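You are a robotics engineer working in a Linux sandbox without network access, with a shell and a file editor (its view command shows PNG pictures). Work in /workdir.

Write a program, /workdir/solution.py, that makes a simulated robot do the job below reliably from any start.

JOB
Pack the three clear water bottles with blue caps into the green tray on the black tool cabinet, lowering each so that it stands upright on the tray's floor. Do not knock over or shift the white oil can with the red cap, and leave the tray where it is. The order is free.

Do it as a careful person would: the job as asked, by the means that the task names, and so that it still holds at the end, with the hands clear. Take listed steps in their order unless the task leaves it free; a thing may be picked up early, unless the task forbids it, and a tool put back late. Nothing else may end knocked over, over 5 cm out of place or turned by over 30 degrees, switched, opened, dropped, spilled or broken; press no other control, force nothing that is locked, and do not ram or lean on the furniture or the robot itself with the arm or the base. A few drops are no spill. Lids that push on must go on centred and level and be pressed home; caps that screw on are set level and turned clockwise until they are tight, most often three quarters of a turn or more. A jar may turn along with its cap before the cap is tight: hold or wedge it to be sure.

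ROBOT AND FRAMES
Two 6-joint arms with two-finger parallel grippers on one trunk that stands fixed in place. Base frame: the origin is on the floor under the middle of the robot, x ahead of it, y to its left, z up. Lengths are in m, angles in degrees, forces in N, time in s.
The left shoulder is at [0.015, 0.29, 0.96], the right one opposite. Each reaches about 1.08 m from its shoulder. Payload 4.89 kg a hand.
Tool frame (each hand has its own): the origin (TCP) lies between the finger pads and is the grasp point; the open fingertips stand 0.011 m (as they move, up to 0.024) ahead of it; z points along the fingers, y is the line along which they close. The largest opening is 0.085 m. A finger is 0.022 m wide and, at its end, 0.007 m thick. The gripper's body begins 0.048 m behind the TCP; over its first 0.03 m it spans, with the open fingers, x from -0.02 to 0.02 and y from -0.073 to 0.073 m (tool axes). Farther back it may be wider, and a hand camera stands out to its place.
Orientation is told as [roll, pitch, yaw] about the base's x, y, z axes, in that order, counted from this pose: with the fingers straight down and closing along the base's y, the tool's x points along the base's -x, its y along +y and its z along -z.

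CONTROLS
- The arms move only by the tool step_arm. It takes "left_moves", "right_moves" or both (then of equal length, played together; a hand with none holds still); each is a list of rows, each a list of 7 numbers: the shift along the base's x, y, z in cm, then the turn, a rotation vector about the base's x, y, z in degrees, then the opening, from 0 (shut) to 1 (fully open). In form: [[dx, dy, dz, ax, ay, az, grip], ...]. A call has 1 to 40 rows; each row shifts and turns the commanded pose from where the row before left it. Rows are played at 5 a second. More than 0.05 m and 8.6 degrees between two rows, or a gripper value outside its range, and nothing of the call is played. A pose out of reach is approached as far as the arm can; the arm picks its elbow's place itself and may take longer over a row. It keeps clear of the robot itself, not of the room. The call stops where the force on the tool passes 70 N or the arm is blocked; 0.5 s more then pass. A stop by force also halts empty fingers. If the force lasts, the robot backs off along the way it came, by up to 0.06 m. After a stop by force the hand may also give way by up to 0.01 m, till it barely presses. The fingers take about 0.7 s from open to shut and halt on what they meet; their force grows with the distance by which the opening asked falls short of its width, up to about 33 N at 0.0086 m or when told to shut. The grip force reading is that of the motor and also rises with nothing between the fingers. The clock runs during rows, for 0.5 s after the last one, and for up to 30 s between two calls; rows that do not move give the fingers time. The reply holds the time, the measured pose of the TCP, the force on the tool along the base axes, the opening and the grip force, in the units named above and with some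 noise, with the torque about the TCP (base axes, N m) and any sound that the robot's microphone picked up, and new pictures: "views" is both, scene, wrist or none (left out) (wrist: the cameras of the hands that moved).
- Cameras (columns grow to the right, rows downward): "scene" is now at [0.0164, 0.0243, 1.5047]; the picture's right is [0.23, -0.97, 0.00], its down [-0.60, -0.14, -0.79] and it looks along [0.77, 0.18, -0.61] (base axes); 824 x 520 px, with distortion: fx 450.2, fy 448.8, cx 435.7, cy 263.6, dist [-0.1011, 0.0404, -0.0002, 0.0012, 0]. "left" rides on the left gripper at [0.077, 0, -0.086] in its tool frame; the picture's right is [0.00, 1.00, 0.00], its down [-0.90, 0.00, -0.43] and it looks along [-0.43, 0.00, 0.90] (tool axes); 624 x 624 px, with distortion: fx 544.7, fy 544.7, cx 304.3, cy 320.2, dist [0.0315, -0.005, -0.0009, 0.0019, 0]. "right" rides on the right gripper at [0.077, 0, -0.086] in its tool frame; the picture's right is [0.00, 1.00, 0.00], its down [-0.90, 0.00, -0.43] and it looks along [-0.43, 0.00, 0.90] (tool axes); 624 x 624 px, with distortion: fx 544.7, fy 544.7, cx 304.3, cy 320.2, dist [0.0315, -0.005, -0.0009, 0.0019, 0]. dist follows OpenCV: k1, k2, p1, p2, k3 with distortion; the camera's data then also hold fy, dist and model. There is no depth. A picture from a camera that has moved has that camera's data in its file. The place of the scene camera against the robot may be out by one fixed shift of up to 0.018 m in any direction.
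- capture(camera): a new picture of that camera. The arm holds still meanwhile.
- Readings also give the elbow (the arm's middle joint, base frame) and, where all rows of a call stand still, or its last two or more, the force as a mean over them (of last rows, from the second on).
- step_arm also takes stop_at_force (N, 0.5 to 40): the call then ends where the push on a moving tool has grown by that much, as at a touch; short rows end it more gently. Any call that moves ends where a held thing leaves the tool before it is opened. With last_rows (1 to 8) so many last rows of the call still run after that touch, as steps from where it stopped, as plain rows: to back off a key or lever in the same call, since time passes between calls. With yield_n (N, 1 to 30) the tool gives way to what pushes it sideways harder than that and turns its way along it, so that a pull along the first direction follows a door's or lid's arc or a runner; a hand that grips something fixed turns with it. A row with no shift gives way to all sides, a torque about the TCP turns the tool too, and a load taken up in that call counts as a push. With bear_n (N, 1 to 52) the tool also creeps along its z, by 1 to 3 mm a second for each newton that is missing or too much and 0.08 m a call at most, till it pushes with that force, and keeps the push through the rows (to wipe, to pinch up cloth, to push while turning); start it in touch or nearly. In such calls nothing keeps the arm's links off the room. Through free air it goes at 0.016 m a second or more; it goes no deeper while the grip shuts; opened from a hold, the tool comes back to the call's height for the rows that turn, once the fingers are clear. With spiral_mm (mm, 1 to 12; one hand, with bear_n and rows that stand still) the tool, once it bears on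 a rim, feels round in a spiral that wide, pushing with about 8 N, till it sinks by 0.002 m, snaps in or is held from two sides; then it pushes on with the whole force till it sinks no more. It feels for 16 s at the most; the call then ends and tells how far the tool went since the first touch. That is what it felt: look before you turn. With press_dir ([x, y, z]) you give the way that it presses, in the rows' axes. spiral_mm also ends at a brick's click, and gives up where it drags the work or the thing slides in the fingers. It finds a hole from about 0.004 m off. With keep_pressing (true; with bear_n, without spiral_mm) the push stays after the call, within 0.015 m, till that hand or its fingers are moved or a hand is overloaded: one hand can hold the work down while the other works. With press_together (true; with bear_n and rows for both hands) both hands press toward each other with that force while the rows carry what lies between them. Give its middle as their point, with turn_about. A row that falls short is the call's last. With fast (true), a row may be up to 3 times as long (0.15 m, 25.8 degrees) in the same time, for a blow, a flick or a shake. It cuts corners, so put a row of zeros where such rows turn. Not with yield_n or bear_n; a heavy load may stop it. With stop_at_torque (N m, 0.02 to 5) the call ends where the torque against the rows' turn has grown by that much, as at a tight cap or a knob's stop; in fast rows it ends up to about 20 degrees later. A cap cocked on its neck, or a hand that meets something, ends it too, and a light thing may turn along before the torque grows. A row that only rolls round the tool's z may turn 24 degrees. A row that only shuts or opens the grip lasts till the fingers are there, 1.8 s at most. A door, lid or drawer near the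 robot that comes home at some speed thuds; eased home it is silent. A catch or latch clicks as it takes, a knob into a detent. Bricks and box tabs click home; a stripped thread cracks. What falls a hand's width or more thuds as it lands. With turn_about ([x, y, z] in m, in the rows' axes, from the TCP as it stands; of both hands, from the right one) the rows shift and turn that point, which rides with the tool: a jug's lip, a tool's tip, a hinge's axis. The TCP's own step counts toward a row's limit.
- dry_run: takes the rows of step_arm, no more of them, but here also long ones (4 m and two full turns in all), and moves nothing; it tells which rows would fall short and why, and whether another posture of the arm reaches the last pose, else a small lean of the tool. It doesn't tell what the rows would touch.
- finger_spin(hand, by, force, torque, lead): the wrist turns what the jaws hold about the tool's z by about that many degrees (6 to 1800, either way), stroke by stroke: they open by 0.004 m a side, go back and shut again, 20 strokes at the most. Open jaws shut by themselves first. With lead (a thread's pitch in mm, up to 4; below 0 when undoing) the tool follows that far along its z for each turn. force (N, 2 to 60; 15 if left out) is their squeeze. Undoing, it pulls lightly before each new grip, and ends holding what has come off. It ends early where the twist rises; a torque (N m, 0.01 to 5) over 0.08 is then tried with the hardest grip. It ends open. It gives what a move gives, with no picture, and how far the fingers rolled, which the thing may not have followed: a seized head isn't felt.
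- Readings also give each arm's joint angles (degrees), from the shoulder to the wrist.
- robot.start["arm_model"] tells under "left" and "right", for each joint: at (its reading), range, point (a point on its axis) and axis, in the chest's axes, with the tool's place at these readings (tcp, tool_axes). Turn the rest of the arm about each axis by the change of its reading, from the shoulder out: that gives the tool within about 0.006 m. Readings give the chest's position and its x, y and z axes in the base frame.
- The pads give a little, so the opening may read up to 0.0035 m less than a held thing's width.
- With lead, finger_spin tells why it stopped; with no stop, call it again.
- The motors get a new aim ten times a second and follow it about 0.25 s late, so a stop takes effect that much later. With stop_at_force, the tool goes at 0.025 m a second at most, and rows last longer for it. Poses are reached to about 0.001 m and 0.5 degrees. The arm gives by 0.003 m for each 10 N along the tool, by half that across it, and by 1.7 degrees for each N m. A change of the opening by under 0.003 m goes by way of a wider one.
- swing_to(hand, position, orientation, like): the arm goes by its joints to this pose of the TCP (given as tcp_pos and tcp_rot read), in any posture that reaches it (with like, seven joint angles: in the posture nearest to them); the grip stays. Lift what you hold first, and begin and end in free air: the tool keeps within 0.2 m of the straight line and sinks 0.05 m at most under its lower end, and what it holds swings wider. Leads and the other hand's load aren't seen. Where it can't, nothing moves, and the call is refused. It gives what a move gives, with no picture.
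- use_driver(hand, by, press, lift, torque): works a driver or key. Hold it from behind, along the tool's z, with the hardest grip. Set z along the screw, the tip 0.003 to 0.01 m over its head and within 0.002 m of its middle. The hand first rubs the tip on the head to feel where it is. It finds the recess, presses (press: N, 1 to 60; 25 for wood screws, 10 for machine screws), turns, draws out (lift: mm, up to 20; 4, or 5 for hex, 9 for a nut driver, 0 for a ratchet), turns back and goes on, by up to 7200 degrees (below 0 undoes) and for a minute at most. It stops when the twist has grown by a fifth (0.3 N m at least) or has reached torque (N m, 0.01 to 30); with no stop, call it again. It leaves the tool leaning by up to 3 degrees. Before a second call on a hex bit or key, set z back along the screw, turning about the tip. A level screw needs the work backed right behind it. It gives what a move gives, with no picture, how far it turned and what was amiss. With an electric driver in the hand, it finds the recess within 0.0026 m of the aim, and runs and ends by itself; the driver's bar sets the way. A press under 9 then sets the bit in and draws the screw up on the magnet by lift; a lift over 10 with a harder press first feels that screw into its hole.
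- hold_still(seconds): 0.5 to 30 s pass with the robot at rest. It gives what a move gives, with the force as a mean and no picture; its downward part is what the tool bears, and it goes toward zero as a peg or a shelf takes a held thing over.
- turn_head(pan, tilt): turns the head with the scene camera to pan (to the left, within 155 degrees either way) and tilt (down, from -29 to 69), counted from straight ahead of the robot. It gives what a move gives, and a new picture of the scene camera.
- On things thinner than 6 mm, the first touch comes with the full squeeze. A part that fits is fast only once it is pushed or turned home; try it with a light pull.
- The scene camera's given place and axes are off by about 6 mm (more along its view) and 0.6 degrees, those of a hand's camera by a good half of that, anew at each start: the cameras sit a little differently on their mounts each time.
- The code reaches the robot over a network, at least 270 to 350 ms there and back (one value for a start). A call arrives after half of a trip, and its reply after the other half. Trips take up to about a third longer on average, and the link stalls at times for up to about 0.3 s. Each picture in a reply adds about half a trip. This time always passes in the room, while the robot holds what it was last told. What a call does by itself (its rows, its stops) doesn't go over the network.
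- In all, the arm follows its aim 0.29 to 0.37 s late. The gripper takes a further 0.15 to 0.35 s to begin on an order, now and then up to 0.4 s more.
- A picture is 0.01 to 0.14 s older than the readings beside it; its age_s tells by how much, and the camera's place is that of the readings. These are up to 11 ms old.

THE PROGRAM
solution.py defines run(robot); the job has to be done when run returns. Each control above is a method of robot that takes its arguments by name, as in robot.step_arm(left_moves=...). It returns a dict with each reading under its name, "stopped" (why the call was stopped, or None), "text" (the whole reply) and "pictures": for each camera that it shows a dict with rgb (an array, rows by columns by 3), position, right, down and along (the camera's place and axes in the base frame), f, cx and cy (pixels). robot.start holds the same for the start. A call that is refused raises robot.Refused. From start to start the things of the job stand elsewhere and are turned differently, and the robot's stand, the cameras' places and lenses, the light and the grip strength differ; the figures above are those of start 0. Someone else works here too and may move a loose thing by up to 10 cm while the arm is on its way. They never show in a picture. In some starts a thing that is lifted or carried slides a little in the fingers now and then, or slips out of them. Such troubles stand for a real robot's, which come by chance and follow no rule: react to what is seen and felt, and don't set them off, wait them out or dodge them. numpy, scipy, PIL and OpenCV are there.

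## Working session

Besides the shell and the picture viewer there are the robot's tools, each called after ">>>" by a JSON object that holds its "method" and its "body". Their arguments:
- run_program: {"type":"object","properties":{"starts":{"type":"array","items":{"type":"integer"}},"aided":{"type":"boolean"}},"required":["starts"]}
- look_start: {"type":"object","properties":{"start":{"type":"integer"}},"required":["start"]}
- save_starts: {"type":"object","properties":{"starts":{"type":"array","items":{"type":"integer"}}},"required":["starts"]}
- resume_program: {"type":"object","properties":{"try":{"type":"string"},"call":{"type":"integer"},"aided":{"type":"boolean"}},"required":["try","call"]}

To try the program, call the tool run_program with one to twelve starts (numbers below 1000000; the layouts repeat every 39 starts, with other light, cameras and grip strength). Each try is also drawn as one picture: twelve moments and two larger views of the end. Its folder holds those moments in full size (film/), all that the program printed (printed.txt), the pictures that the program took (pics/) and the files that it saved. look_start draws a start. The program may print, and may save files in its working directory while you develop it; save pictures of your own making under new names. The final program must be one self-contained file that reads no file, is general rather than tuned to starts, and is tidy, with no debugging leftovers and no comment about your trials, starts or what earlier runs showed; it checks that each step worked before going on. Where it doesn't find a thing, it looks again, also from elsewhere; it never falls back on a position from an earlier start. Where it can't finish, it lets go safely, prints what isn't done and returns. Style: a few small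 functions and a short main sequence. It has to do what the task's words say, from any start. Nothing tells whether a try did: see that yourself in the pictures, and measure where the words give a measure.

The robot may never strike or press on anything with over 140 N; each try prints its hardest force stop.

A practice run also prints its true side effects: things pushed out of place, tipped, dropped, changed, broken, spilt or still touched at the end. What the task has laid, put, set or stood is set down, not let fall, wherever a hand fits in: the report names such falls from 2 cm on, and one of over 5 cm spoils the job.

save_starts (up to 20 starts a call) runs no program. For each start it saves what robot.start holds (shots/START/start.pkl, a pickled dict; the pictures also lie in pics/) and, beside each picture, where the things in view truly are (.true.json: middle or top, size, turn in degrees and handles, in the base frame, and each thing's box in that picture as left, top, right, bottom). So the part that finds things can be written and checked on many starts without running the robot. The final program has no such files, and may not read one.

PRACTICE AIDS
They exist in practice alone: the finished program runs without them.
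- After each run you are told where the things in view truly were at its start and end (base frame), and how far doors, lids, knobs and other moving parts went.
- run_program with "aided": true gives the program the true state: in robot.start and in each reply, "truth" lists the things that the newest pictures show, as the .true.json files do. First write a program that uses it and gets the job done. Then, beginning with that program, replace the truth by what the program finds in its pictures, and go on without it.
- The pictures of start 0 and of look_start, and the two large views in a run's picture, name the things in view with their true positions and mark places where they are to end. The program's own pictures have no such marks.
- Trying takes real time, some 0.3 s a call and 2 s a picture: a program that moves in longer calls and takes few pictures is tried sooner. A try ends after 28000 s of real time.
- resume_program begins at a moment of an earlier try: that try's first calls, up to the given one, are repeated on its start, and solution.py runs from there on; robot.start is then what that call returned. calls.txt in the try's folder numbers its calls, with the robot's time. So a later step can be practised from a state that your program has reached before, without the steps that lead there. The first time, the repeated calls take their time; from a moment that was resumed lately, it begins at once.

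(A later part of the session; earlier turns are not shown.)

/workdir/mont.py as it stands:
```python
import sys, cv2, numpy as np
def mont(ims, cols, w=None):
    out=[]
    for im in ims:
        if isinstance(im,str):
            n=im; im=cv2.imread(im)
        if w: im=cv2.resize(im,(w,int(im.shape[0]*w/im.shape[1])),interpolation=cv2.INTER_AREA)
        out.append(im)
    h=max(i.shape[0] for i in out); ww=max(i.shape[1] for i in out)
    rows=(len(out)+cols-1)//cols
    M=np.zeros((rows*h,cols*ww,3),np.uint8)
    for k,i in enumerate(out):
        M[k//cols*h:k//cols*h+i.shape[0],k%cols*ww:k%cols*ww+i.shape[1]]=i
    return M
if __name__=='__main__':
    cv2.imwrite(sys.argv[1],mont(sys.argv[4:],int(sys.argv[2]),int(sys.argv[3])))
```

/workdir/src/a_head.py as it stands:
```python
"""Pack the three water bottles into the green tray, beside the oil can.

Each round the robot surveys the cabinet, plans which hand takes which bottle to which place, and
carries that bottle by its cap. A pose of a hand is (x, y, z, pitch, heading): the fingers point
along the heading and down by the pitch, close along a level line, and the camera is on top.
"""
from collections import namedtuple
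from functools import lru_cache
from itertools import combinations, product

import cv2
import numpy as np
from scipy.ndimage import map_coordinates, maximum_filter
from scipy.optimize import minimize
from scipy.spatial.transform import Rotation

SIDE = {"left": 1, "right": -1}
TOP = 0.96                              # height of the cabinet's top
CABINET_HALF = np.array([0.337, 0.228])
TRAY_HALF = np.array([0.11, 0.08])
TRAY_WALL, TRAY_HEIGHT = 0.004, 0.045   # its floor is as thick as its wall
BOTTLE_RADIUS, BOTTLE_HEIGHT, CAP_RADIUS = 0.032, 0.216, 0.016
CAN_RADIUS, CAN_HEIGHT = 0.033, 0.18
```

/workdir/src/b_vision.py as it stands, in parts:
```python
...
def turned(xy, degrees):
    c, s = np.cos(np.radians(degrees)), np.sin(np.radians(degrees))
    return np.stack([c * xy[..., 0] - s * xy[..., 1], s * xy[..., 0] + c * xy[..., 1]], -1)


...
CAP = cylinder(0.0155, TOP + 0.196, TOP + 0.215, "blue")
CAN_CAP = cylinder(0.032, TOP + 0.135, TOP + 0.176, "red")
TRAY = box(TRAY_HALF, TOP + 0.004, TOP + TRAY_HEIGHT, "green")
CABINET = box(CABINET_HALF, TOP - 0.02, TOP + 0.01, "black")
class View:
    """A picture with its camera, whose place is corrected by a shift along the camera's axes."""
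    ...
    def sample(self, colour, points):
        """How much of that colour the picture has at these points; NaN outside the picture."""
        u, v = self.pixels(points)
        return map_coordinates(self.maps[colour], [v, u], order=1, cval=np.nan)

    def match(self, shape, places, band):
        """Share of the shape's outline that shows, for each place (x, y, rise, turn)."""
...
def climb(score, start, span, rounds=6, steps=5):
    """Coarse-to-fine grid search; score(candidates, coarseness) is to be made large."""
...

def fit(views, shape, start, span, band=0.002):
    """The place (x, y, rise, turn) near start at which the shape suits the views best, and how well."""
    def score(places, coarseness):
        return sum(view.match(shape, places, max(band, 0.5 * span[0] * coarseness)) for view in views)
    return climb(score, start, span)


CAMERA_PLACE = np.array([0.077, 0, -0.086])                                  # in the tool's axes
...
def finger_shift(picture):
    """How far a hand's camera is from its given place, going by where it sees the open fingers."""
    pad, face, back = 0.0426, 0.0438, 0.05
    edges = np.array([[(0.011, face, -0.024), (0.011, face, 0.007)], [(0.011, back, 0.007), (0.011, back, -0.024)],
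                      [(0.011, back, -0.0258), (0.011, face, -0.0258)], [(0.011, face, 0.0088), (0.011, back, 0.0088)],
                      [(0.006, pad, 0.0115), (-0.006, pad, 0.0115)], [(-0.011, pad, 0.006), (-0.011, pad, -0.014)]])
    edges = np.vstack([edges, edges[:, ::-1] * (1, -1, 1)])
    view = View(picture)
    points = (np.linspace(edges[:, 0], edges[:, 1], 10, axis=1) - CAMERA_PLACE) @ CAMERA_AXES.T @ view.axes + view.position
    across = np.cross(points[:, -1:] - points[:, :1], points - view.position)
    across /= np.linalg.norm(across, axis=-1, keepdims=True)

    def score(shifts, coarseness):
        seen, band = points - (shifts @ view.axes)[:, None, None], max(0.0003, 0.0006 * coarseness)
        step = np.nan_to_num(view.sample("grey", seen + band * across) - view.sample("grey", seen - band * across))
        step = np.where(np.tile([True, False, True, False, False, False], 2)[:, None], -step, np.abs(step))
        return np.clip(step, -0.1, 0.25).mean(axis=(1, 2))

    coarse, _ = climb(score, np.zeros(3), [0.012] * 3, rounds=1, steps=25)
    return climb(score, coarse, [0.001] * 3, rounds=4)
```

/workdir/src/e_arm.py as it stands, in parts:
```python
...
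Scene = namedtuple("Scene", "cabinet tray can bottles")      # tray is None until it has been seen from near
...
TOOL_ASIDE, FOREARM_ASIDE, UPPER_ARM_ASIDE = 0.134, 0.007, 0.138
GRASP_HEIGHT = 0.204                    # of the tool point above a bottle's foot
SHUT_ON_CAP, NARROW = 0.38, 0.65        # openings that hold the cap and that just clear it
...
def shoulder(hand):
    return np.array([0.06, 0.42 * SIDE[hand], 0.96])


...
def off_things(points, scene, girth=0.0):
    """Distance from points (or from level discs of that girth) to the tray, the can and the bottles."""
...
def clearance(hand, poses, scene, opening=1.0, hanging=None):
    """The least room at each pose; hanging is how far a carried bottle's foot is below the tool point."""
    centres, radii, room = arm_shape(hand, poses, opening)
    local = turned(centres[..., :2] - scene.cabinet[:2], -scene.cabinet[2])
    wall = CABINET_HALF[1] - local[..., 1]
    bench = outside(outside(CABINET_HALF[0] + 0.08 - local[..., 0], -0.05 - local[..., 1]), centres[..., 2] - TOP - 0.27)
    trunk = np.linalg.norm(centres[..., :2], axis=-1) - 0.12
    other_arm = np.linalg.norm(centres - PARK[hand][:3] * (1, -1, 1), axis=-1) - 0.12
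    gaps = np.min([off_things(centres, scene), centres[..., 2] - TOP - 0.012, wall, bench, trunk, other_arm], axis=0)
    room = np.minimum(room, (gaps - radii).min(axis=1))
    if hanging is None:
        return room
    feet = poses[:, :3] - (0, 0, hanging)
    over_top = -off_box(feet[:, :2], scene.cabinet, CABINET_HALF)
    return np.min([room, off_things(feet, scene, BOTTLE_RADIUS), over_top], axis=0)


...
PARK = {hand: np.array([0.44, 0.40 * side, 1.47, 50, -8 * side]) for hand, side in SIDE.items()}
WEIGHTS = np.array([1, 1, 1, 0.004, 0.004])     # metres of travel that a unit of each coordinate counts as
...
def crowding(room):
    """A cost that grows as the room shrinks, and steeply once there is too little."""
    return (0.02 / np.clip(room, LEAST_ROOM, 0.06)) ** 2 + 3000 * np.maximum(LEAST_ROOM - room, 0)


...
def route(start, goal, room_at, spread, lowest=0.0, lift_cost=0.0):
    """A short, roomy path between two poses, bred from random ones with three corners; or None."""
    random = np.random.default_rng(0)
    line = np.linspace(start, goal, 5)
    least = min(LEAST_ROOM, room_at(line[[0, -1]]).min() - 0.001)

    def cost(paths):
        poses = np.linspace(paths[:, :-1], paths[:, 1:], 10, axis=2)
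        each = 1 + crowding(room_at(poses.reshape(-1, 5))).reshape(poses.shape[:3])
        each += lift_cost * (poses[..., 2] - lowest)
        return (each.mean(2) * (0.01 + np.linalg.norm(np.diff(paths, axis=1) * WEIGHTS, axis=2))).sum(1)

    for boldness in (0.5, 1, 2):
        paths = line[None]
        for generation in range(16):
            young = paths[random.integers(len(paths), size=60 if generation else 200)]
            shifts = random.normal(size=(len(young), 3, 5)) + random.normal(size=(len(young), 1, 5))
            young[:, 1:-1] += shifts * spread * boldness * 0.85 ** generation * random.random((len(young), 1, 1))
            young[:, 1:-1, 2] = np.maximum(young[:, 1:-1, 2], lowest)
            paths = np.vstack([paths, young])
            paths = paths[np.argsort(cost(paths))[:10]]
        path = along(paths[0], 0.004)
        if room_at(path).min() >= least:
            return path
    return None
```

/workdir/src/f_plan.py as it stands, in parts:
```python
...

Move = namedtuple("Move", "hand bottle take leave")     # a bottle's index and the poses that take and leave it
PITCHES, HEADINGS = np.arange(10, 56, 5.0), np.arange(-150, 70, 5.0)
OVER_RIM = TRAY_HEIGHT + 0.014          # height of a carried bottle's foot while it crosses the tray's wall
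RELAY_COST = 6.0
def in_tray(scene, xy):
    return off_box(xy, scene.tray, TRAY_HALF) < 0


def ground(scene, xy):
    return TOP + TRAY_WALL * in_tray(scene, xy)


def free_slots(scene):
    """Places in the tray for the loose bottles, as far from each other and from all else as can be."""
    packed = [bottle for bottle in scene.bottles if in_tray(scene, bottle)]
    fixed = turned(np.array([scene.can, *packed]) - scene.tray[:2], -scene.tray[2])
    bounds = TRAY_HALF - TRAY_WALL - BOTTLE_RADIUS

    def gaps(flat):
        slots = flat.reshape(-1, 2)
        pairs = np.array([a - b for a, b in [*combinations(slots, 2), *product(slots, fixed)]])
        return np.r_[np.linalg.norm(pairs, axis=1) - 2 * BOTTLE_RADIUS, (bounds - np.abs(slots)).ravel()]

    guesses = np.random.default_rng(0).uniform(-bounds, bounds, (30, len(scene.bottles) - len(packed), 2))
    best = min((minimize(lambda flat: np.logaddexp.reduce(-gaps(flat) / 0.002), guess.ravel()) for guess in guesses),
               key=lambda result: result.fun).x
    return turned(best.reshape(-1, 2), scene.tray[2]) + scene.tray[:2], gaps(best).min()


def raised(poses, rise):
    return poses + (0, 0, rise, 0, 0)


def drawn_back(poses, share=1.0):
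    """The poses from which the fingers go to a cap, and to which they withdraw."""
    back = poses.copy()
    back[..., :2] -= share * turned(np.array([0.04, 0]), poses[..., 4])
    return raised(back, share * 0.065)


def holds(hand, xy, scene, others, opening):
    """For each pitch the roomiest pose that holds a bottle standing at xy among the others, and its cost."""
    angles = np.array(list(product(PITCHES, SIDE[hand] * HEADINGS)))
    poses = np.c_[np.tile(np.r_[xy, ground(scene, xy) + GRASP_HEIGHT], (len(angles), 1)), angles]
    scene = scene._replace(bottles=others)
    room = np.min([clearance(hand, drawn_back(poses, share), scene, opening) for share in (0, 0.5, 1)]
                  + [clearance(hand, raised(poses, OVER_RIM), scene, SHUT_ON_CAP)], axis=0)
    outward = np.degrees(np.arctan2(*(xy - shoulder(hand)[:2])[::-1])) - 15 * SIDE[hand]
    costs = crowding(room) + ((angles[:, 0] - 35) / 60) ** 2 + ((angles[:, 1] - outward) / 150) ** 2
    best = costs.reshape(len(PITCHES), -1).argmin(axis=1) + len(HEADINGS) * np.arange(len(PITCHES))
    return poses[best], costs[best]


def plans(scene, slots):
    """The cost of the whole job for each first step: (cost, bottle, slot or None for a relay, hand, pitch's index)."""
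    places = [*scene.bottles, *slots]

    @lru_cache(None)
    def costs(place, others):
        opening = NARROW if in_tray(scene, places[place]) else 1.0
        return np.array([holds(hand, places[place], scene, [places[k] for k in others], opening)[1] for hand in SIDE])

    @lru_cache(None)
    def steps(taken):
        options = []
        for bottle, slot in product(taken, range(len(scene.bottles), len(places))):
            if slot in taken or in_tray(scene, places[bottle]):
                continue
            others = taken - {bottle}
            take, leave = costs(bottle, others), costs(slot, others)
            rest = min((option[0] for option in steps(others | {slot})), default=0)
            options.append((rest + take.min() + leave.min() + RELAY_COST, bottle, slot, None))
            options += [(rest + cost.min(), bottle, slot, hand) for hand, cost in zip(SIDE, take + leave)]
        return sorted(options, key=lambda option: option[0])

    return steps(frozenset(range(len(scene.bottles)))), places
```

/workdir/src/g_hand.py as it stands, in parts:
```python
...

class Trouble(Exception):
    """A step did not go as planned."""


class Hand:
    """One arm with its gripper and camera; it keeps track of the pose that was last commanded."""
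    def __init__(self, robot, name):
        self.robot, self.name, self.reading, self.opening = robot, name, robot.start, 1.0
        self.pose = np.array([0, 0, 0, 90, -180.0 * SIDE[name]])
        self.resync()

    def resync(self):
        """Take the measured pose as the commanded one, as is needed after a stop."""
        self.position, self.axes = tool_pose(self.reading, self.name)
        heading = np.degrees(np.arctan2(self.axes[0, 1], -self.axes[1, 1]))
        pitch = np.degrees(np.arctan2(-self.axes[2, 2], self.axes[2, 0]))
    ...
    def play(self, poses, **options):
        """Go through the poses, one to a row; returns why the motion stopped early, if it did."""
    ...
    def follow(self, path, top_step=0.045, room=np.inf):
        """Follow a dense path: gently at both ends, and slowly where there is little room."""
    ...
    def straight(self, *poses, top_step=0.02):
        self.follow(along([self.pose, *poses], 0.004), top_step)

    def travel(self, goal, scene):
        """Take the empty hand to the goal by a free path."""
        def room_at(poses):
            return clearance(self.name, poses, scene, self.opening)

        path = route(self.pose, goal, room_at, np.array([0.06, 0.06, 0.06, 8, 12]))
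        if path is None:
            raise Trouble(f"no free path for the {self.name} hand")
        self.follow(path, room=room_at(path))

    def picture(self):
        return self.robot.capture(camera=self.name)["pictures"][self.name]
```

```bash
cd /workdir && python3 - <<'E'
s=open('src/e_arm.py').read()
s=s.replace("GRASP_HEIGHT = 0.204","GRASP_HEIGHT = 0.206").replace("wall = CABINET_HALF[1] - local[..., 1]","wall = CABINET_HALF[1] + 0.008 - local[..., 1]")
open('src/e_arm.py','w').write(s)
E
cat > src/c_find.py <<'E'


# ---------------------------------------------------------------- finding things

SURE = 0.7          # share of a cap's outline that must show; patches on the labels stay well below it


def grid_places(centre, half, step, turns=(0,)):
    """Places (x, y, rise, turn) on a grid over a rectangle at (x, y, turn)."""
    axes = [np.arange(-h, h + 1e-9, step) for h in half]
    xy = turned(np.array(list(product(*axes))), centre[2]) + centre[:2]
    return np.vstack([np.c_[xy, np.zeros(len(xy)), np.full(len(xy), turn)] for turn in turns])


def coloured(view, shape, places):
    """Those places at which the picture has the shape's colour."""
    return places[np.nan_to_num(view.sample(shape.colour, places[:, :3] + (0, 0, (shape.low + shape.high) / 2))) > 0.3]


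def in_chunks(score, places):
    return np.concatenate([score(chunk) for chunk in np.array_split(places, 1 + len(places) // 1000)])


def find_tray(view, area, half):
    """The tray's (x, y, turn) within an area, or None; and the share of its outline that shows."""
    green = coloured(view, TRAY, grid_places(area, half, 0.01))
    if len(green) < 40:
        return None, 0
    places = grid_places(np.r_[np.median(green[:, :2], axis=0), 0], (0.07, 0.07), 0.01, range(0, 180, 6))
    start = places[in_chunks(lambda chunk: view.match(TRAY, chunk, 0.012), places).argmax()]
    place, share = fit(view, TRAY, start, (0.012, 0.012, 0, 6))
    return place[[0, 1, 3]], share


def find_cabinet(view, tray):
    """The (x, y, turn) of the black top that the tray stands on; its y axis points at the wall."""
    shade = np.nanpercentile(view.sample("grey", grid_places(tray, (0.2, 0.2), 0.005)[:, :3] + (0, 0, TOP)), 20)
    view.maps["black"] = np.clip((shade + 0.55 - view.maps["grey"]) / 0.3, 0, 1)
    face = grid_places(np.zeros(3), CABINET_HALF - 0.015, 0.04)[:, :2]

    def score(places, coarseness=1):
        points = turned(face, places[:, None, 3]) + places[:, None, :2]
        black = view.sample("black", np.dstack([points, np.full(points.shape[:2], TOP)]))
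        holds_tray = (np.abs(turned(tray[:2] - places[:, :2], -places[:, 3])) < CABINET_HALF - 0.06).all(axis=1)
        return view.match(CABINET, places, max(0.004, 0.015 * coarseness)) + np.nan_to_num(black).mean(axis=1) + holds_tray

    places = grid_places(np.r_[tray[:2], 0], (0.3, 0.3), 0.025, range(0, 180, 6))
    place, _ = climb(score, places[in_chunks(score, places).argmax()], (0.03, 0.03, 0, 5))
    if turned(place[:2], -place[3])[1] < 0:
        place[3] -= 180
    return place[[0, 1, 3]]


def find_caps(view, shape, scene, least=SURE):
    """The (x, y) of each cap of that shape on the cabinet that shows well enough, the clearest first."""
    places, caps = coloured(view, shape, grid_places(scene.cabinet, CABINET_HALF + 0.02, 0.004)), []
    scores = in_chunks(lambda chunk: view.match(shape, chunk, 0.005), places)
    while len(places) and scores.max() > least - 0.1:
        start = places[scores.argmax()]
        if shape is CAP and scene.tray is not None:
            start[2] = ground(scene, start[:2]) - TOP
        place, share = fit(view, shape, start, (0.005, 0.005, 0, 0))
        caps += [place[:2]] * int(share > least)
        scores[np.linalg.norm(places[:, :2] - start[:2], axis=1) < 0.04] = -1
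    return caps


def near_any(xy, places, distance):
    return any(np.linalg.norm(xy - place) < distance for place in places)
E
python3 - <<'E'
s=open('/workdir/src/b_vision.py').read()
s=s.replace('''def fit(views, shape, start, span, band=0.002):
    """The place (x, y, rise, turn) near start at which the shape suits the views best, and how well."""
    def score(places, coarseness):
        return sum(view.match(shape, places, max(band, 0.5 * span[0] * coarseness)) for view in views)
    return climb(score, start, span)
''','''def fit(view, shape, start, span):
    """The place (x, y, rise, turn) near start at which the shape suits the view best, and how well."""
    return climb(lambda places, coarseness: view.match(shape, places, max(0.002, span[0] * coarseness / 2)), start, span)
''')
open('/workdir/src/b_vision.py','w').write(s)
s=open('/workdir/src/g_hand.py').read()
s=s.replace('''        self.resync()

    def resync''','''        self.resync()
        picture = robot.start["pictures"][name]
        self.camera_offset = self.position + self.axes @ CAMERA_PLACE - picture["position"]
        self.camera_shifts = [finger_shift(picture)]

    def resync''')
s=s.replace('''    def travel(self, goal, scene):
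        """Take the empty hand to the goal by a free path."""
        def room_at(poses):
            return clearance(self.name, poses, scene, self.opening)

        path = route(self.pose, goal, room_at, np.array([0.06, 0.06, 0.06, 8, 12]))
        if path is None:
            raise Trouble(f"no free path for the {self.name} hand")
        self.follow(path, room=room_at(path))

    def picture(self):
        return self.robot.capture(camera=self.name)["pictures"][self.name]
''','''    def travel(self, goal, scene):
        """Take the empty hand to the goal by a free path."""
        def room_at(poses):
            return clearance(self.name, poses, scene, self.opening)

        if np.linalg.norm((goal - self.pose) * WEIGHTS) > 0.002:
            path = route(self.pose, goal, room_at, np.array([0.06, 0.06, 0.06, 8, 12]))
            self.follow(path, room=room_at(path))

    def grip(self, opening):
        self.opening = opening
        self.play([self.pose] * 5)

    def read(self, what):
        return self.reading[f"{self.name}_{what}"]

    def on_cap(self):
        return 0.026 < self.read("width") < 0.036

    def load(self):
        """The downward force on the tool, as a mean over the still rows that ended the last move."""
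        return -self.read("mean force")[2]

    def view(self):
        picture = self.robot.capture(camera=self.name)["pictures"][self.name]
        if self.opening == 1 and len(self.camera_shifts) < 5:
            self.camera_shifts.append(finger_shift(picture))
        return View({**picture, "position": picture["position"] + self.camera_offset}, np.median(self.camera_shifts, axis=0))
''')
s=s.replace('''class Trouble(Exception):
    """A step did not go as planned."""


''','')
open('/workdir/src/g_hand.py','w').write(s)
s=open('/workdir/src/a_head.py').read()
s+='''

class Trouble(Exception):
    """A step did not go as planned."""
'''
open('/workdir/src/a_head.py','w').write(s)
s=open('/workdir/src/b_vision.py').read()
s=s.replace("    return climb(score, coarse, [0.001] * 3, rounds=4)\n","    return climb(score, coarse, [0.001] * 3, rounds=4)[0]\n")
open('/workdir/src/b_vision.py','w').write(s)
s=open('/workdir/src/e_arm.py').read()
s=s.replace("            return path\n    return None\n","            return path\n    raise Trouble(\"there is no free path\")\n").replace("with three corners; or None.","with three corners.")
open('/workdir/src/e_arm.py','w').write(s)
s=open('/workdir/src/f_plan.py').read()
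i=s.index('def plans(')
s=s[:i]+'''def best_move(hand, scene, bottle, spot):
    """The roomiest way for that hand to take the bottle to the spot, and its cost."""
    others = scene.bottles[:bottle] + scene.bottles[bottle + 1:]
    (takes, take_costs), (leaves, leave_costs) = (holds(hand, xy, scene, others) for xy in (scene.bottles[bottle], spot))
    pitch = (take_costs + leave_costs).argmin()
    return take_costs[pitch] + leave_costs[pitch], Move(hand, takes[pitch], leaves[pitch], scene._replace(bottles=others))


def relay(scene, bottle, slot):
    """The move to a free spot on the cabinet from which the bottle can best go on into its slot."""
    others = scene.bottles[:bottle] + scene.bottles[bottle + 1:]
    spots = grid_places(scene.cabinet, CABINET_HALF - 0.08, 0.07)[:, :2]
    spots = spots[off_things(np.c_[spots, np.full(len(spots), TOP)], scene, BOTTLE_RADIUS) > 0.025]
    options = []
    for spot in spots:
        cost, move = min((best_move(hand, scene, bottle, spot) for hand in SIDE), key=lambda option: option[0])
        onward = min(best_move(hand, scene._replace(bottles=[spot, *others]), 0, slot)[0] for hand in SIDE)
        options.append((cost + onward + np.linalg.norm(spot - scene.bottles[bottle]), move))
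    return min(options, key=lambda option: option[0])[1]


def next_move(scene):
    """The first move of the roomiest order in which to fill the slots."""
    places = [*scene.bottles, *free_slots(scene)]

    @lru_cache(None)
    def costs(place, others):
        return np.array([holds(hand, places[place], scene, [places[k] for k in others])[1] for hand in SIDE])

    @lru_cache(None)
    def best(taken):
        options = []
        for bottle, slot in product(taken, range(len(scene.bottles), len(places))):
            if slot not in taken and not in_tray(scene, places[bottle]):
                others = taken - {bottle}
                take, leave, rest = costs(bottle, others), costs(slot, others), best(others | {slot})[0]
                options += [(rest + cost.min(), bottle, slot, hand) for hand, cost in zip(SIDE, take + leave)]
                options.append((rest + take.min() + leave.min() + RELAY_COST, bottle, slot, None))
        return min(options, key=lambda option: option[0], default=(0,))

    _, bottle, slot, hand = best(frozenset(range(len(scene.bottles))))
    return best_move(hand, scene, bottle, places[slot])[1] if hand else relay(scene, bottle, places[slot])
'''
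s=s.replace('''Move = namedtuple("Move", "hand bottle take leave")     # a bottle's index and the poses that take and leave it''','''Move = namedtuple("Move", "hand take leave scene")      # the poses that take and leave a bottle; the scene without it''')
s=s.replace("def holds(hand, xy, scene, others, opening):","def holds(hand, xy, scene, others):").replace("    scene = scene._replace(bottles=others)\n","    scene, opening = scene._replace(bottles=others), opening_at(scene, xy)\n")
s=s.replace('''def free_slots(''','''def opening_at(scene, xy):
    return NARROW if in_tray(scene, xy) else 1.0


def free_slots(''').replace(", gaps(best).min()\n","\n")
open('/workdir/src/f_plan.py','w').write(s)
E
cat > src/h_survey.py <<'E'


# ---------------------------------------------------------------- looking around

class Head:
    """The scene camera; it is good for a rough picture, and better once matched to what the hands saw."""

    def __init__(self, robot):
        self.robot, self.shift = robot, np.zeros(3)

    def view(self):
        return View(self.robot.capture(camera="scene")["pictures"]["scene"], self.shift)

    def seek_tray(self):
        for pan in (None, 0, -45, 45, -90, 90):
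            if pan is not None:
                self.robot.turn_head(pan=pan, tilt=35)
            view = self.view()
            tray, share = find_tray(view, np.array([0.7, 0, 0]), (0.6, 0.9))
            if share > 0.15:
                return view, tray
        raise Trouble("the tray is not in sight")

    def calibrate(self, view, scene):
        things = [(TRAY, np.insert(scene.tray, 2, 0)), (CAN_CAP, np.r_[scene.can, 0, 0])]
        things += [(CAP, np.r_[bottle, ground(scene, bottle) - TOP, 0]) for bottle in scene.bottles]

        def score(shifts, coarseness):
            moves = np.c_[shifts @ view.axes, np.zeros(len(shifts))]
            return sum(view.match(shape, place - moves, max(0.002, 0.01 * coarseness)) for shape, place in things)

        shift, _ = climb(score, np.zeros(3), (0.04, 0.04, 0.04), steps=11)
        self.shift, view.position = self.shift + shift, view.position + shift @ view.axes


def look_at(hands, target, scene, aside):
    """A view of the target from above, by the hand that has it easiest; aside turns the line of sight."""
    options = []
    for hand in hands.values():
        headings = SIDE[hand.name] * HEADINGS
        poses = np.c_[target - turned(np.array([0.22, 0]), headings), np.tile([TOP + 0.34, 33], (len(headings), 1)), headings]
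        costs = (crowding(clearance(hand.name, poses, scene) - 0.02) + np.linalg.norm(target - shoulder(hand.name)[:2])
                 + ((headings - outward(hand.name, target) - aside) / 60) ** 2)
        options.append((costs.min(), hand, poses[costs.argmin()]))
    _, hand, pose = min(options, key=lambda option: option[0])
    take_turn(hands, hand, scene)
    hand.travel(pose, scene)
    return hand.view()


def take_turn(hands, hand, scene):
    """Park all hands but this one."""
    for other in hands.values():
        if other is not hand:
            other.travel(PARK[other.name], scene)


def survey(head, hands, aside):
    """Where everything stands: roughly by the head's camera, then exactly by the hands'."""
    overview, tray = head.seek_tray()
    rough = Scene(find_cabinet(overview, tray), None, None, [])
    view = look_at(hands, tray[:2], rough, aside)
    tray, share = find_tray(view, tray, (0.2, 0.2))
    cans = find_caps(view, CAN_CAP, rough, 0.5)
    if share < 0.35 or not cans:
        raise Trouble("the tray and the can do not show clearly")
    scene = Scene(rough.cabinet, tray, cans[0], [])
    hints = [*find_caps(overview, CAP, scene, 0.3), *grid_places(scene.cabinet, (0.22, 0.1), 0.2)[:, :2]]
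    while True:
        scene.bottles.extend(cap for cap in find_caps(view, CAP, scene) if not near_any(cap, scene.bottles, 0.04))
        hints = [hint for hint in hints if not near_any(hint, scene.bottles, 0.06)]
        if len(scene.bottles) >= 3 or not hints:
            break
        view = look_at(hands, hints.pop(0), rough, aside)
    head.calibrate(overview, scene)
    return scene._replace(cabinet=find_cabinet(overview, tray))
E
python3 - <<'E'
s=open('/workdir/src/f_plan.py').read()
s=s.replace('''    outward = np.degrees(np.arctan2(*(xy - shoulder(hand)[:2])[::-1])) - 15 * SIDE[hand]
''','').replace("(angles[:, 1] - outward)","(angles[:, 1] - outward(hand, xy))")
s=s.replace('''def holds(''','''def outward(hand, xy):
    """The heading at which the arm reaches xy most easily."""
    x, y = xy - shoulder(hand)[:2]
    return np.degrees(np.arctan2(y, x)) - 15 * SIDE[hand]


def holds(''')
open('/workdir/src/f_plan.py','w').write(s)
E
cat > src/i_main.py <<'E'


# ---------------------------------------------------------------- the job

def check_unmoved(view, scene, also=()):
    """Make sure that the view shows no bottle and no can where the scene has none."""
    strays = [cap for cap in find_caps(view, CAP, scene) if not near_any(cap, [*scene.bottles, *also], 0.02)]
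    strays += [cap for cap in find_caps(view, CAN_CAP, scene) if not near_any(cap, [scene.can], 0.015)]
    if strays:
        raise Trouble("something has been moved")


def aim(hand, take, scene):
    """The pose take, corrected to where the hand's camera now sees the cap."""
    view = hand.view()
    check_unmoved(view, scene, [take[:2]])
    place, share = fit(view, CAP, np.r_[take[:2], ground(scene, take[:2]) - TOP, 0], (0.01, 0.01, 0, 0))
    if share < 0.5:
        raise Trouble("the bottle is not where it was")
    return np.r_[place[:2], take[2:]]


def pick_up(head, hand, move):
    scene, take = move.scene, move.take
    hand.grip(opening_at(scene, take[:2]))
    hand.travel(drawn_back(take), scene._replace(bottles=[*scene.bottles, take[:2]]))
    check_unmoved(head.view(), scene, [take[:2]])
    take = aim(hand, take, scene)
    hand.straight(drawn_back(take, 0.5), take, top_step=0.01)
    take = aim(hand, take, scene)
    hand.straight(take)
    empty = hand.load()
    hand.grip(0)
    if not hand.on_cap():
        raise Trouble("the fingers missed the cap")
    hand.straight(raised(take, 0.015))
    if not hand.on_cap() or hand.load() - empty < 2.5:
        raise Trouble("the bottle did not come up")


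def carry(hand, goal, scene):
    """Take the held bottle to the goal, keeping it low."""
    def room_at(poses):
        return clearance(hand.name, poses, scene, SHUT_ON_CAP, GRASP_HEIGHT)

    path = route(hand.pose, goal, room_at, np.array([0.05, 0.05, 0.02, 0, 12]), TOP + GRASP_HEIGHT + 0.015, 15)
    hand.follow(path, 0.02, room_at(path))


def set_down(hand, leave):
    """Lower the held bottle until it stands."""
    rows = np.linspace(hand.pose, raised(leave, -0.006), 2 + int((hand.pose[2] - leave[2] + 0.006) / 0.002))[1:]
    if not hand.play(rows, stop_at_force=3.5):
        raise Trouble("the bottle found no ground")
    if hand.pose[2] > leave[2] + 0.02:
        raise Trouble("the bottle met something on its way down")


def let_go(hand, scene):
    hand.grip(NARROW)
    hand.straight(drawn_back(hand.pose), top_step=0.01)


def transfer(head, hand, move):
    pick_up(head, hand, move)
    hand.view()
    carry(hand, raised(move.leave, OVER_RIM - TRAY_WALL if in_tray(move.scene, move.leave[:2]) else 0.015), move.scene)
    hand.view()
    set_down(hand, move.leave)
    hand.view()
    let_go(hand, move.scene)


def run(robot):
    head, hands = Head(robot), {name: Hand(robot, name) for name in SIDE}
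    for hand in hands.values():
        hand.straight(raised(hand.pose, 0.08), PARK[hand.name], top_step=0.045)
    for _ in range(6):
        scene = survey(head, hands, 0)
        note("scene", scene)
        if all(in_tray(scene, bottle) for bottle in scene.bottles):
            take_turn(hands, None, scene)
            return
        move = next_move(scene)
        note("move", move)
        hand = hands[move.hand]
        take_turn(hands, hand, scene)
        transfer(head, hand, move)
        scene = move.scene._replace(bottles=[*move.scene.bottles, move.leave[:2]])
        take_turn(hands, None, scene)
        hand.grip(1.0)
E
cat > dev_tail.py <<'E'


# ---- development wrapper
import pickle, time, traceback
LOG = []
def note(tag, what):
    LOG.append(("note", tag, tuple(what) if isinstance(what, tuple) and not hasattr(what, "scene") else (tuple(what[:3]) + (tuple(what.scene),) if hasattr(what, "scene") else what), None))
class Spy:
    def __init__(self, robot): self._r = robot; self.start = robot.start; self.Refused = robot.Refused
    def __getattr__(self, name):
        def call(**kw):
            r = getattr(self._r, name)(**kw)
            keep = {k: v for k, v in r.items() if k != "pictures"}
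            keep["pictures"] = {c: {k: v for k, v in p.items() if k != "rgb"} for c, p in (r.get("pictures") or {}).items()}
            keep["stack"] = [f.name for f in traceback.extract_stack()[-6:-1]]
            LOG.append(("call", name, kw, keep))
            return r
        return call
_run = run
def run(robot):
    t0 = time.time()
    try:
        _run(Spy(robot))
    except Exception:
        print(traceback.format_exc()[-600:])
    finally:
        print("real %.0f s, %d calls" % (time.time() - t0, sum(l[0] == "call" for l in LOG)))
        pickle.dump(LOG, open("log.pkl", "wb"))
E
cat > build.sh <<'E'
cd /workdir; cat src/a_head.py src/b_vision.py src/c_find.py src/e_arm.py src/f_plan.py src/g_hand.py src/h_survey.py src/i_main.py > core_now.py
if [ "$1" = final ]; then cp core_now.py solution.py; else cat core_now.py dev_tail.py > solution.py; fi; python3 -c "import solution"
E
sh build.sh
```

```text
(no output)
```

>>> {"method": "run_program", "body": {"starts": [0], "aided": true}}

```text
start 0: the program ran to its end; ended at 323 s after 80 calls; force stops 0; side effects: none; picture: runs/006_start0/film.png
truly, at the start (base frame, m): water bottle middle [0.87, -0.153, 1.066], turned -34.0 degrees; pass tray top [0.824, 0.124, 0.964], turned -128.0 degrees; water bottle middle [0.562, 0.278, 1.066], turned 47.0 degrees; water bottle middle [0.665, 0.225, 1.066], turned 45.0 degrees; penetrating oil can middle [0.837, 0.19, 1.045], turned -128.0 degrees; lid middle [0.562, 0.278, 1.17], turned 47.0 degrees
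truly, at the end (base frame, m): water bottle middle [0.784, 0.126, 1.07], turned -19.0 degrees; water bottle middle [0.861, 0.117, 1.07], turned 47.0 degrees; water bottle middle [0.811, 0.053, 1.07], turned 66.0 degrees; penetrating oil can middle [0.837, 0.19, 1.045], turned -128.0 degrees
truly, parts that move: top tool cabinet drawer slides from 0 (shut) to 375 (open) mm: 0 at the start, 0 to 0 on the way, 0 at the end; second tool cabinet drawer slides from 0 (shut) to 375 (open) mm: 0 at the start, 0 to 0 on the way, 0 at the end
real 460 s, 80 calls
```

View /workdir/runs/006_start0/film.png

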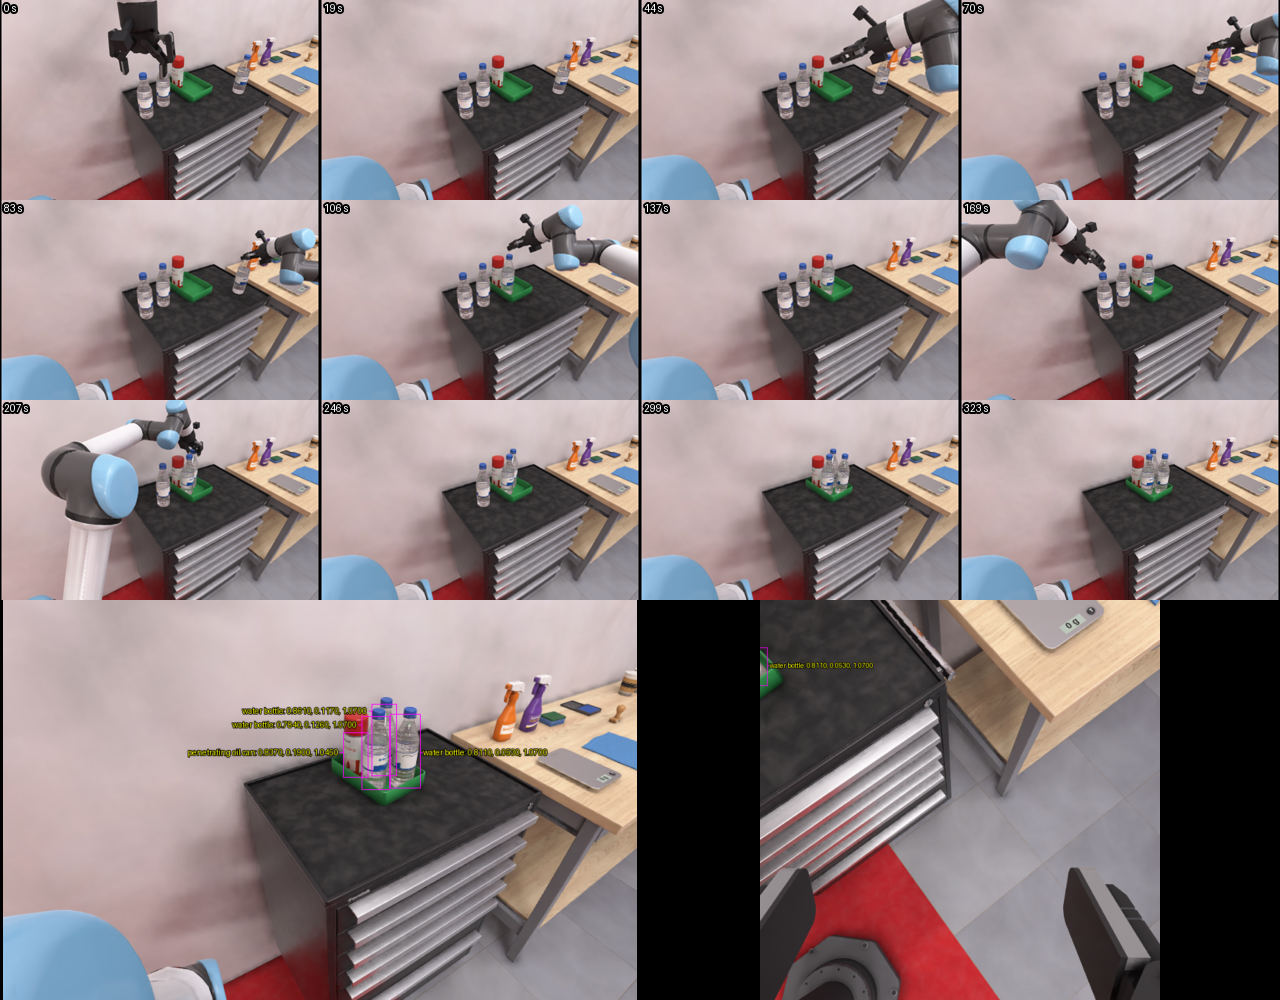

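```bash
cd /workdir && cat > show.py <<'E'
import pickle,sys,numpy as np,glob
np.set_printoptions(suppress=True,linewidth=200,precision=3)
def log(d): return pickle.load(open(d+'/log.pkl','rb'))
if __name__=='__main__':
    d=glob.glob('runs/'+sys.argv[1])[0]; n=0; a=int(sys.argv[2]) if len(sys.argv)>2 else 0; b=int(sys.argv[3]) if len(sys.argv)>3 else 9999
    for kind,name,kw,r in log(d):
        if kind=='note':
            if a<=n<=b: print('   NOTE',name,str(kw).replace('array','').replace('  ',' ')[:260])
            continue
        n+=1
        if not a<=n<=b: continue
        st='>'.join(r['stack'][-4:])
        if name=='step_arm':
            h='left' if 'left_moves' in kw else 'right'
            print(n,'%.0f'%r['time'],h[0],len(kw[h+'_moves']),st,np.array(r[h+'_tcp_pos']),'w%.4f'%r[h+'_width'],r.get(h+'_mean force'),r[h+'_wrist_torque'],r['stopped'] or '')
        else: print(n,name,kw,st)
E
python3 show.py 006_start0 0 32; ls runs/006_start0/pics | grep png | tr '\n' ' '
```

```text
1 11 l 35 run>straight>follow>play [0.439 0.401 1.47 ] w0.0852 [-0.04, -0.04, 0.28] [0.01, -0.01, 0.0] 
2 19 r 35 run>straight>follow>play [ 0.441 -0.401  1.47 ] w0.0853 [-0.01, 0.08, -0.3] [0.0, -0.02, -0.02] 
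3 capture {'camera': 'scene'} run>survey>seek_tray>view
4 28 l 21 look_at>travel>follow>play [0.65  0.234 1.301] w0.0852 [-0.11, -0.44, -0.07] [0.0, 0.04, 0.0] 
5 capture {'camera': 'left'} run>survey>look_at>view
6 37 l 21 take_turn>travel>follow>play [0.44  0.4   1.471] w0.0852 [0.01, 0.14, -0.39] [0.03, 0.0, -0.02] 
7 44 r 28 look_at>travel>follow>play [0.501 0.058 1.3  ] w0.0853 [0.07, 0.47, 0.23] [0.01, 0.0, 0.0] 
8 capture {'camera': 'right'} run>survey>look_at>view
9 51 r 19 look_at>travel>follow>play [ 0.688 -0.278  1.301] w0.0853 [0.2, 0.0, 0.02] [0.03, 0.0, 0.07] 
10 capture {'camera': 'right'} run>survey>look_at>view
   NOTE scene (([ 0.768,  0.068, -45.656]), ([ 0.824, 0.124, 52.031]), ([0.837, 0.189]), [([0.665, 0.224]), ([0.562, 0.278]), ([ 0.87 , -0.154])])
   NOTE move ('right', ([ 0.87 , -0.154, 1.166, 35.  , 35.  ]), ([ 0.785, 0.127, 1.17 , 35.  , 50.  ]), (([ 0.768,  0.068, -45.656]), ([ 0.824, 0.124, 52.031]), ([0.837, 0.189]), [([0.665, 0.224]), ([0.562, 0.278])]))
11 64 r 5 transfer>pick_up>grip>play [ 0.688 -0.278  1.301] w0.0853 [-0.01, -0.02, -0.01] [0.0, 0.01, 0.02] 
12 70 r 13 pick_up>travel>follow>play [ 0.837 -0.176  1.232] w0.0853 [0.01, -0.17, 0.11] [0.0, -0.01, 0.0] 
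13 capture {'camera': 'scene'} run>transfer>pick_up>view
14 capture {'camera': 'right'} transfer>pick_up>aim>view
15 76 r 12 pick_up>straight>follow>play [ 0.87  -0.153  1.167] w0.0853 [0.11, 0.0, 0.12] [0.04, 0.0, 0.04] 
16 capture {'camera': 'right'} transfer>pick_up>aim>view
17 80 r 3 pick_up>straight>follow>play [ 0.872 -0.153  1.166] w0.0853 [0.12, 0.14, 0.1] [0.03, 0.0, 0.04] 
18 83 r 5 transfer>pick_up>grip>play [ 0.872 -0.153  1.166] w0.0307 [-0.14, 0.02, 0.01] [-0.02, 0.02, 0.02] 
19 85 r 5 pick_up>straight>follow>play [ 0.87  -0.153  1.181] w0.0307 [-0.16, -0.04, -4.08] [0.01, 0.01, 0.0] 
20 capture {'camera': 'right'} run>run>transfer>view
21 92 r 23 transfer>carry>follow>play [0.785 0.129 1.224] w0.0307 [-0.03, 0.42, -3.96] [0.02, -0.03, 0.01] 
22 capture {'camera': 'right'} run>run>transfer>view
23 100 r 31 run>transfer>set_down>play [0.786 0.127 1.17 ] w0.0307 None [-0.01, 0.0, 0.01] stopped in row 30 (right hand): the force on the tool changed by as much as was asked; the commanded pose now lies on the row's line, as far along as the tool got
24 capture {'camera': 'right'} run>run>transfer>view
25 102 r 5 transfer>let_go>grip>play [0.786 0.128 1.17 ] w0.0559 [0.1, -0.16, 0.0] [0.0, -0.01, 0.02] 
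26 106 r 12 let_go>straight>follow>play [0.76  0.098 1.234] w0.0559 [-0.17, -0.05, 0.15] [0.01, 0.04, 0.01] 
27 114 r 29 take_turn>travel>follow>play [ 0.441 -0.398  1.47 ] w0.0559 [0.41, -0.01, -0.26] [0.0, 0.01, 0.01] 
28 117 r 5 run>run>grip>play [ 0.441 -0.398  1.47 ] w0.0851 [0.0, -0.09, 0.12] [0.0, -0.03, -0.03] 
29 capture {'camera': 'scene'} run>survey>seek_tray>view
30 127 l 21 look_at>travel>follow>play [0.639 0.248 1.3  ] w0.0852 [-0.45, 0.13, 0.11] [-0.01, -0.02, 0.0] 
31 capture {'camera': 'left'} run>survey>look_at>view
32 137 l 22 take_turn>travel>follow>play [0.439 0.399 1.47 ] w0.0852 [-0.13, 0.22, -0.4] [-0.01, -0.01, 0.0] 
000_left.png 000_right.png 000_scene.png 005_scene.png 008_left.png 013_right.png 016_right.png 021_scene.png 022_right.png 025_right.png 030_right.png 033_right.png 036_right.png 043_scene.png 046_left.png 051_right.png 056_scene.png 057_left.png 059_left.png 064_left.png 068_left.png 070_left.png 077_scene.png 079_left.png 084_scene.png 085_right.png 087_right.png 091_right.png 094_right.png 096_right.png 102_scene.png 104_left.png 
```

```bash
cd /workdir && P=runs/006_start0/pics; python3 mont.py v/a.png 4 440 $P/008_left.png $P/022_right.png $P/025_right.png $P/030_right.png $P/033_right.png $P/068_left.png $P/094_right.png $P/104_left.png; cat runs/006_start0/calls.txt | head -30; sed -i 's/stop_at_force=3.5/stop_at_force=2.5/; s/hand.load() - empty < 2.5/hand.load() - empty < 2/' src/i_main.py; sh build.sh
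```

```text
1 11.3 s step_arm
2 19.2 s step_arm
3 19.5 s capture
4 27.9 s step_arm
5 28.2 s capture
6 36.6 s step_arm
7 43.8 s step_arm
8 44.1 s capture
9 51.3 s step_arm
10 51.6 s capture
11 64.4 s step_arm
12 69.9 s step_arm
13 70.2 s capture
14 70.8 s capture
15 75.9 s step_arm
16 76.2 s capture
17 79.8 s step_arm
18 82.8 s step_arm
19 84.7 s step_arm
20 85.0 s capture
21 92.3 s step_arm
22 92.6 s capture
23 99.8 s step_arm
24 100.0 s capture
25 102.3 s step_arm
26 105.6 s step_arm
27 114.4 s step_arm
28 116.9 s step_arm
29 117.2 s capture
30 127.4 s step_arm
```

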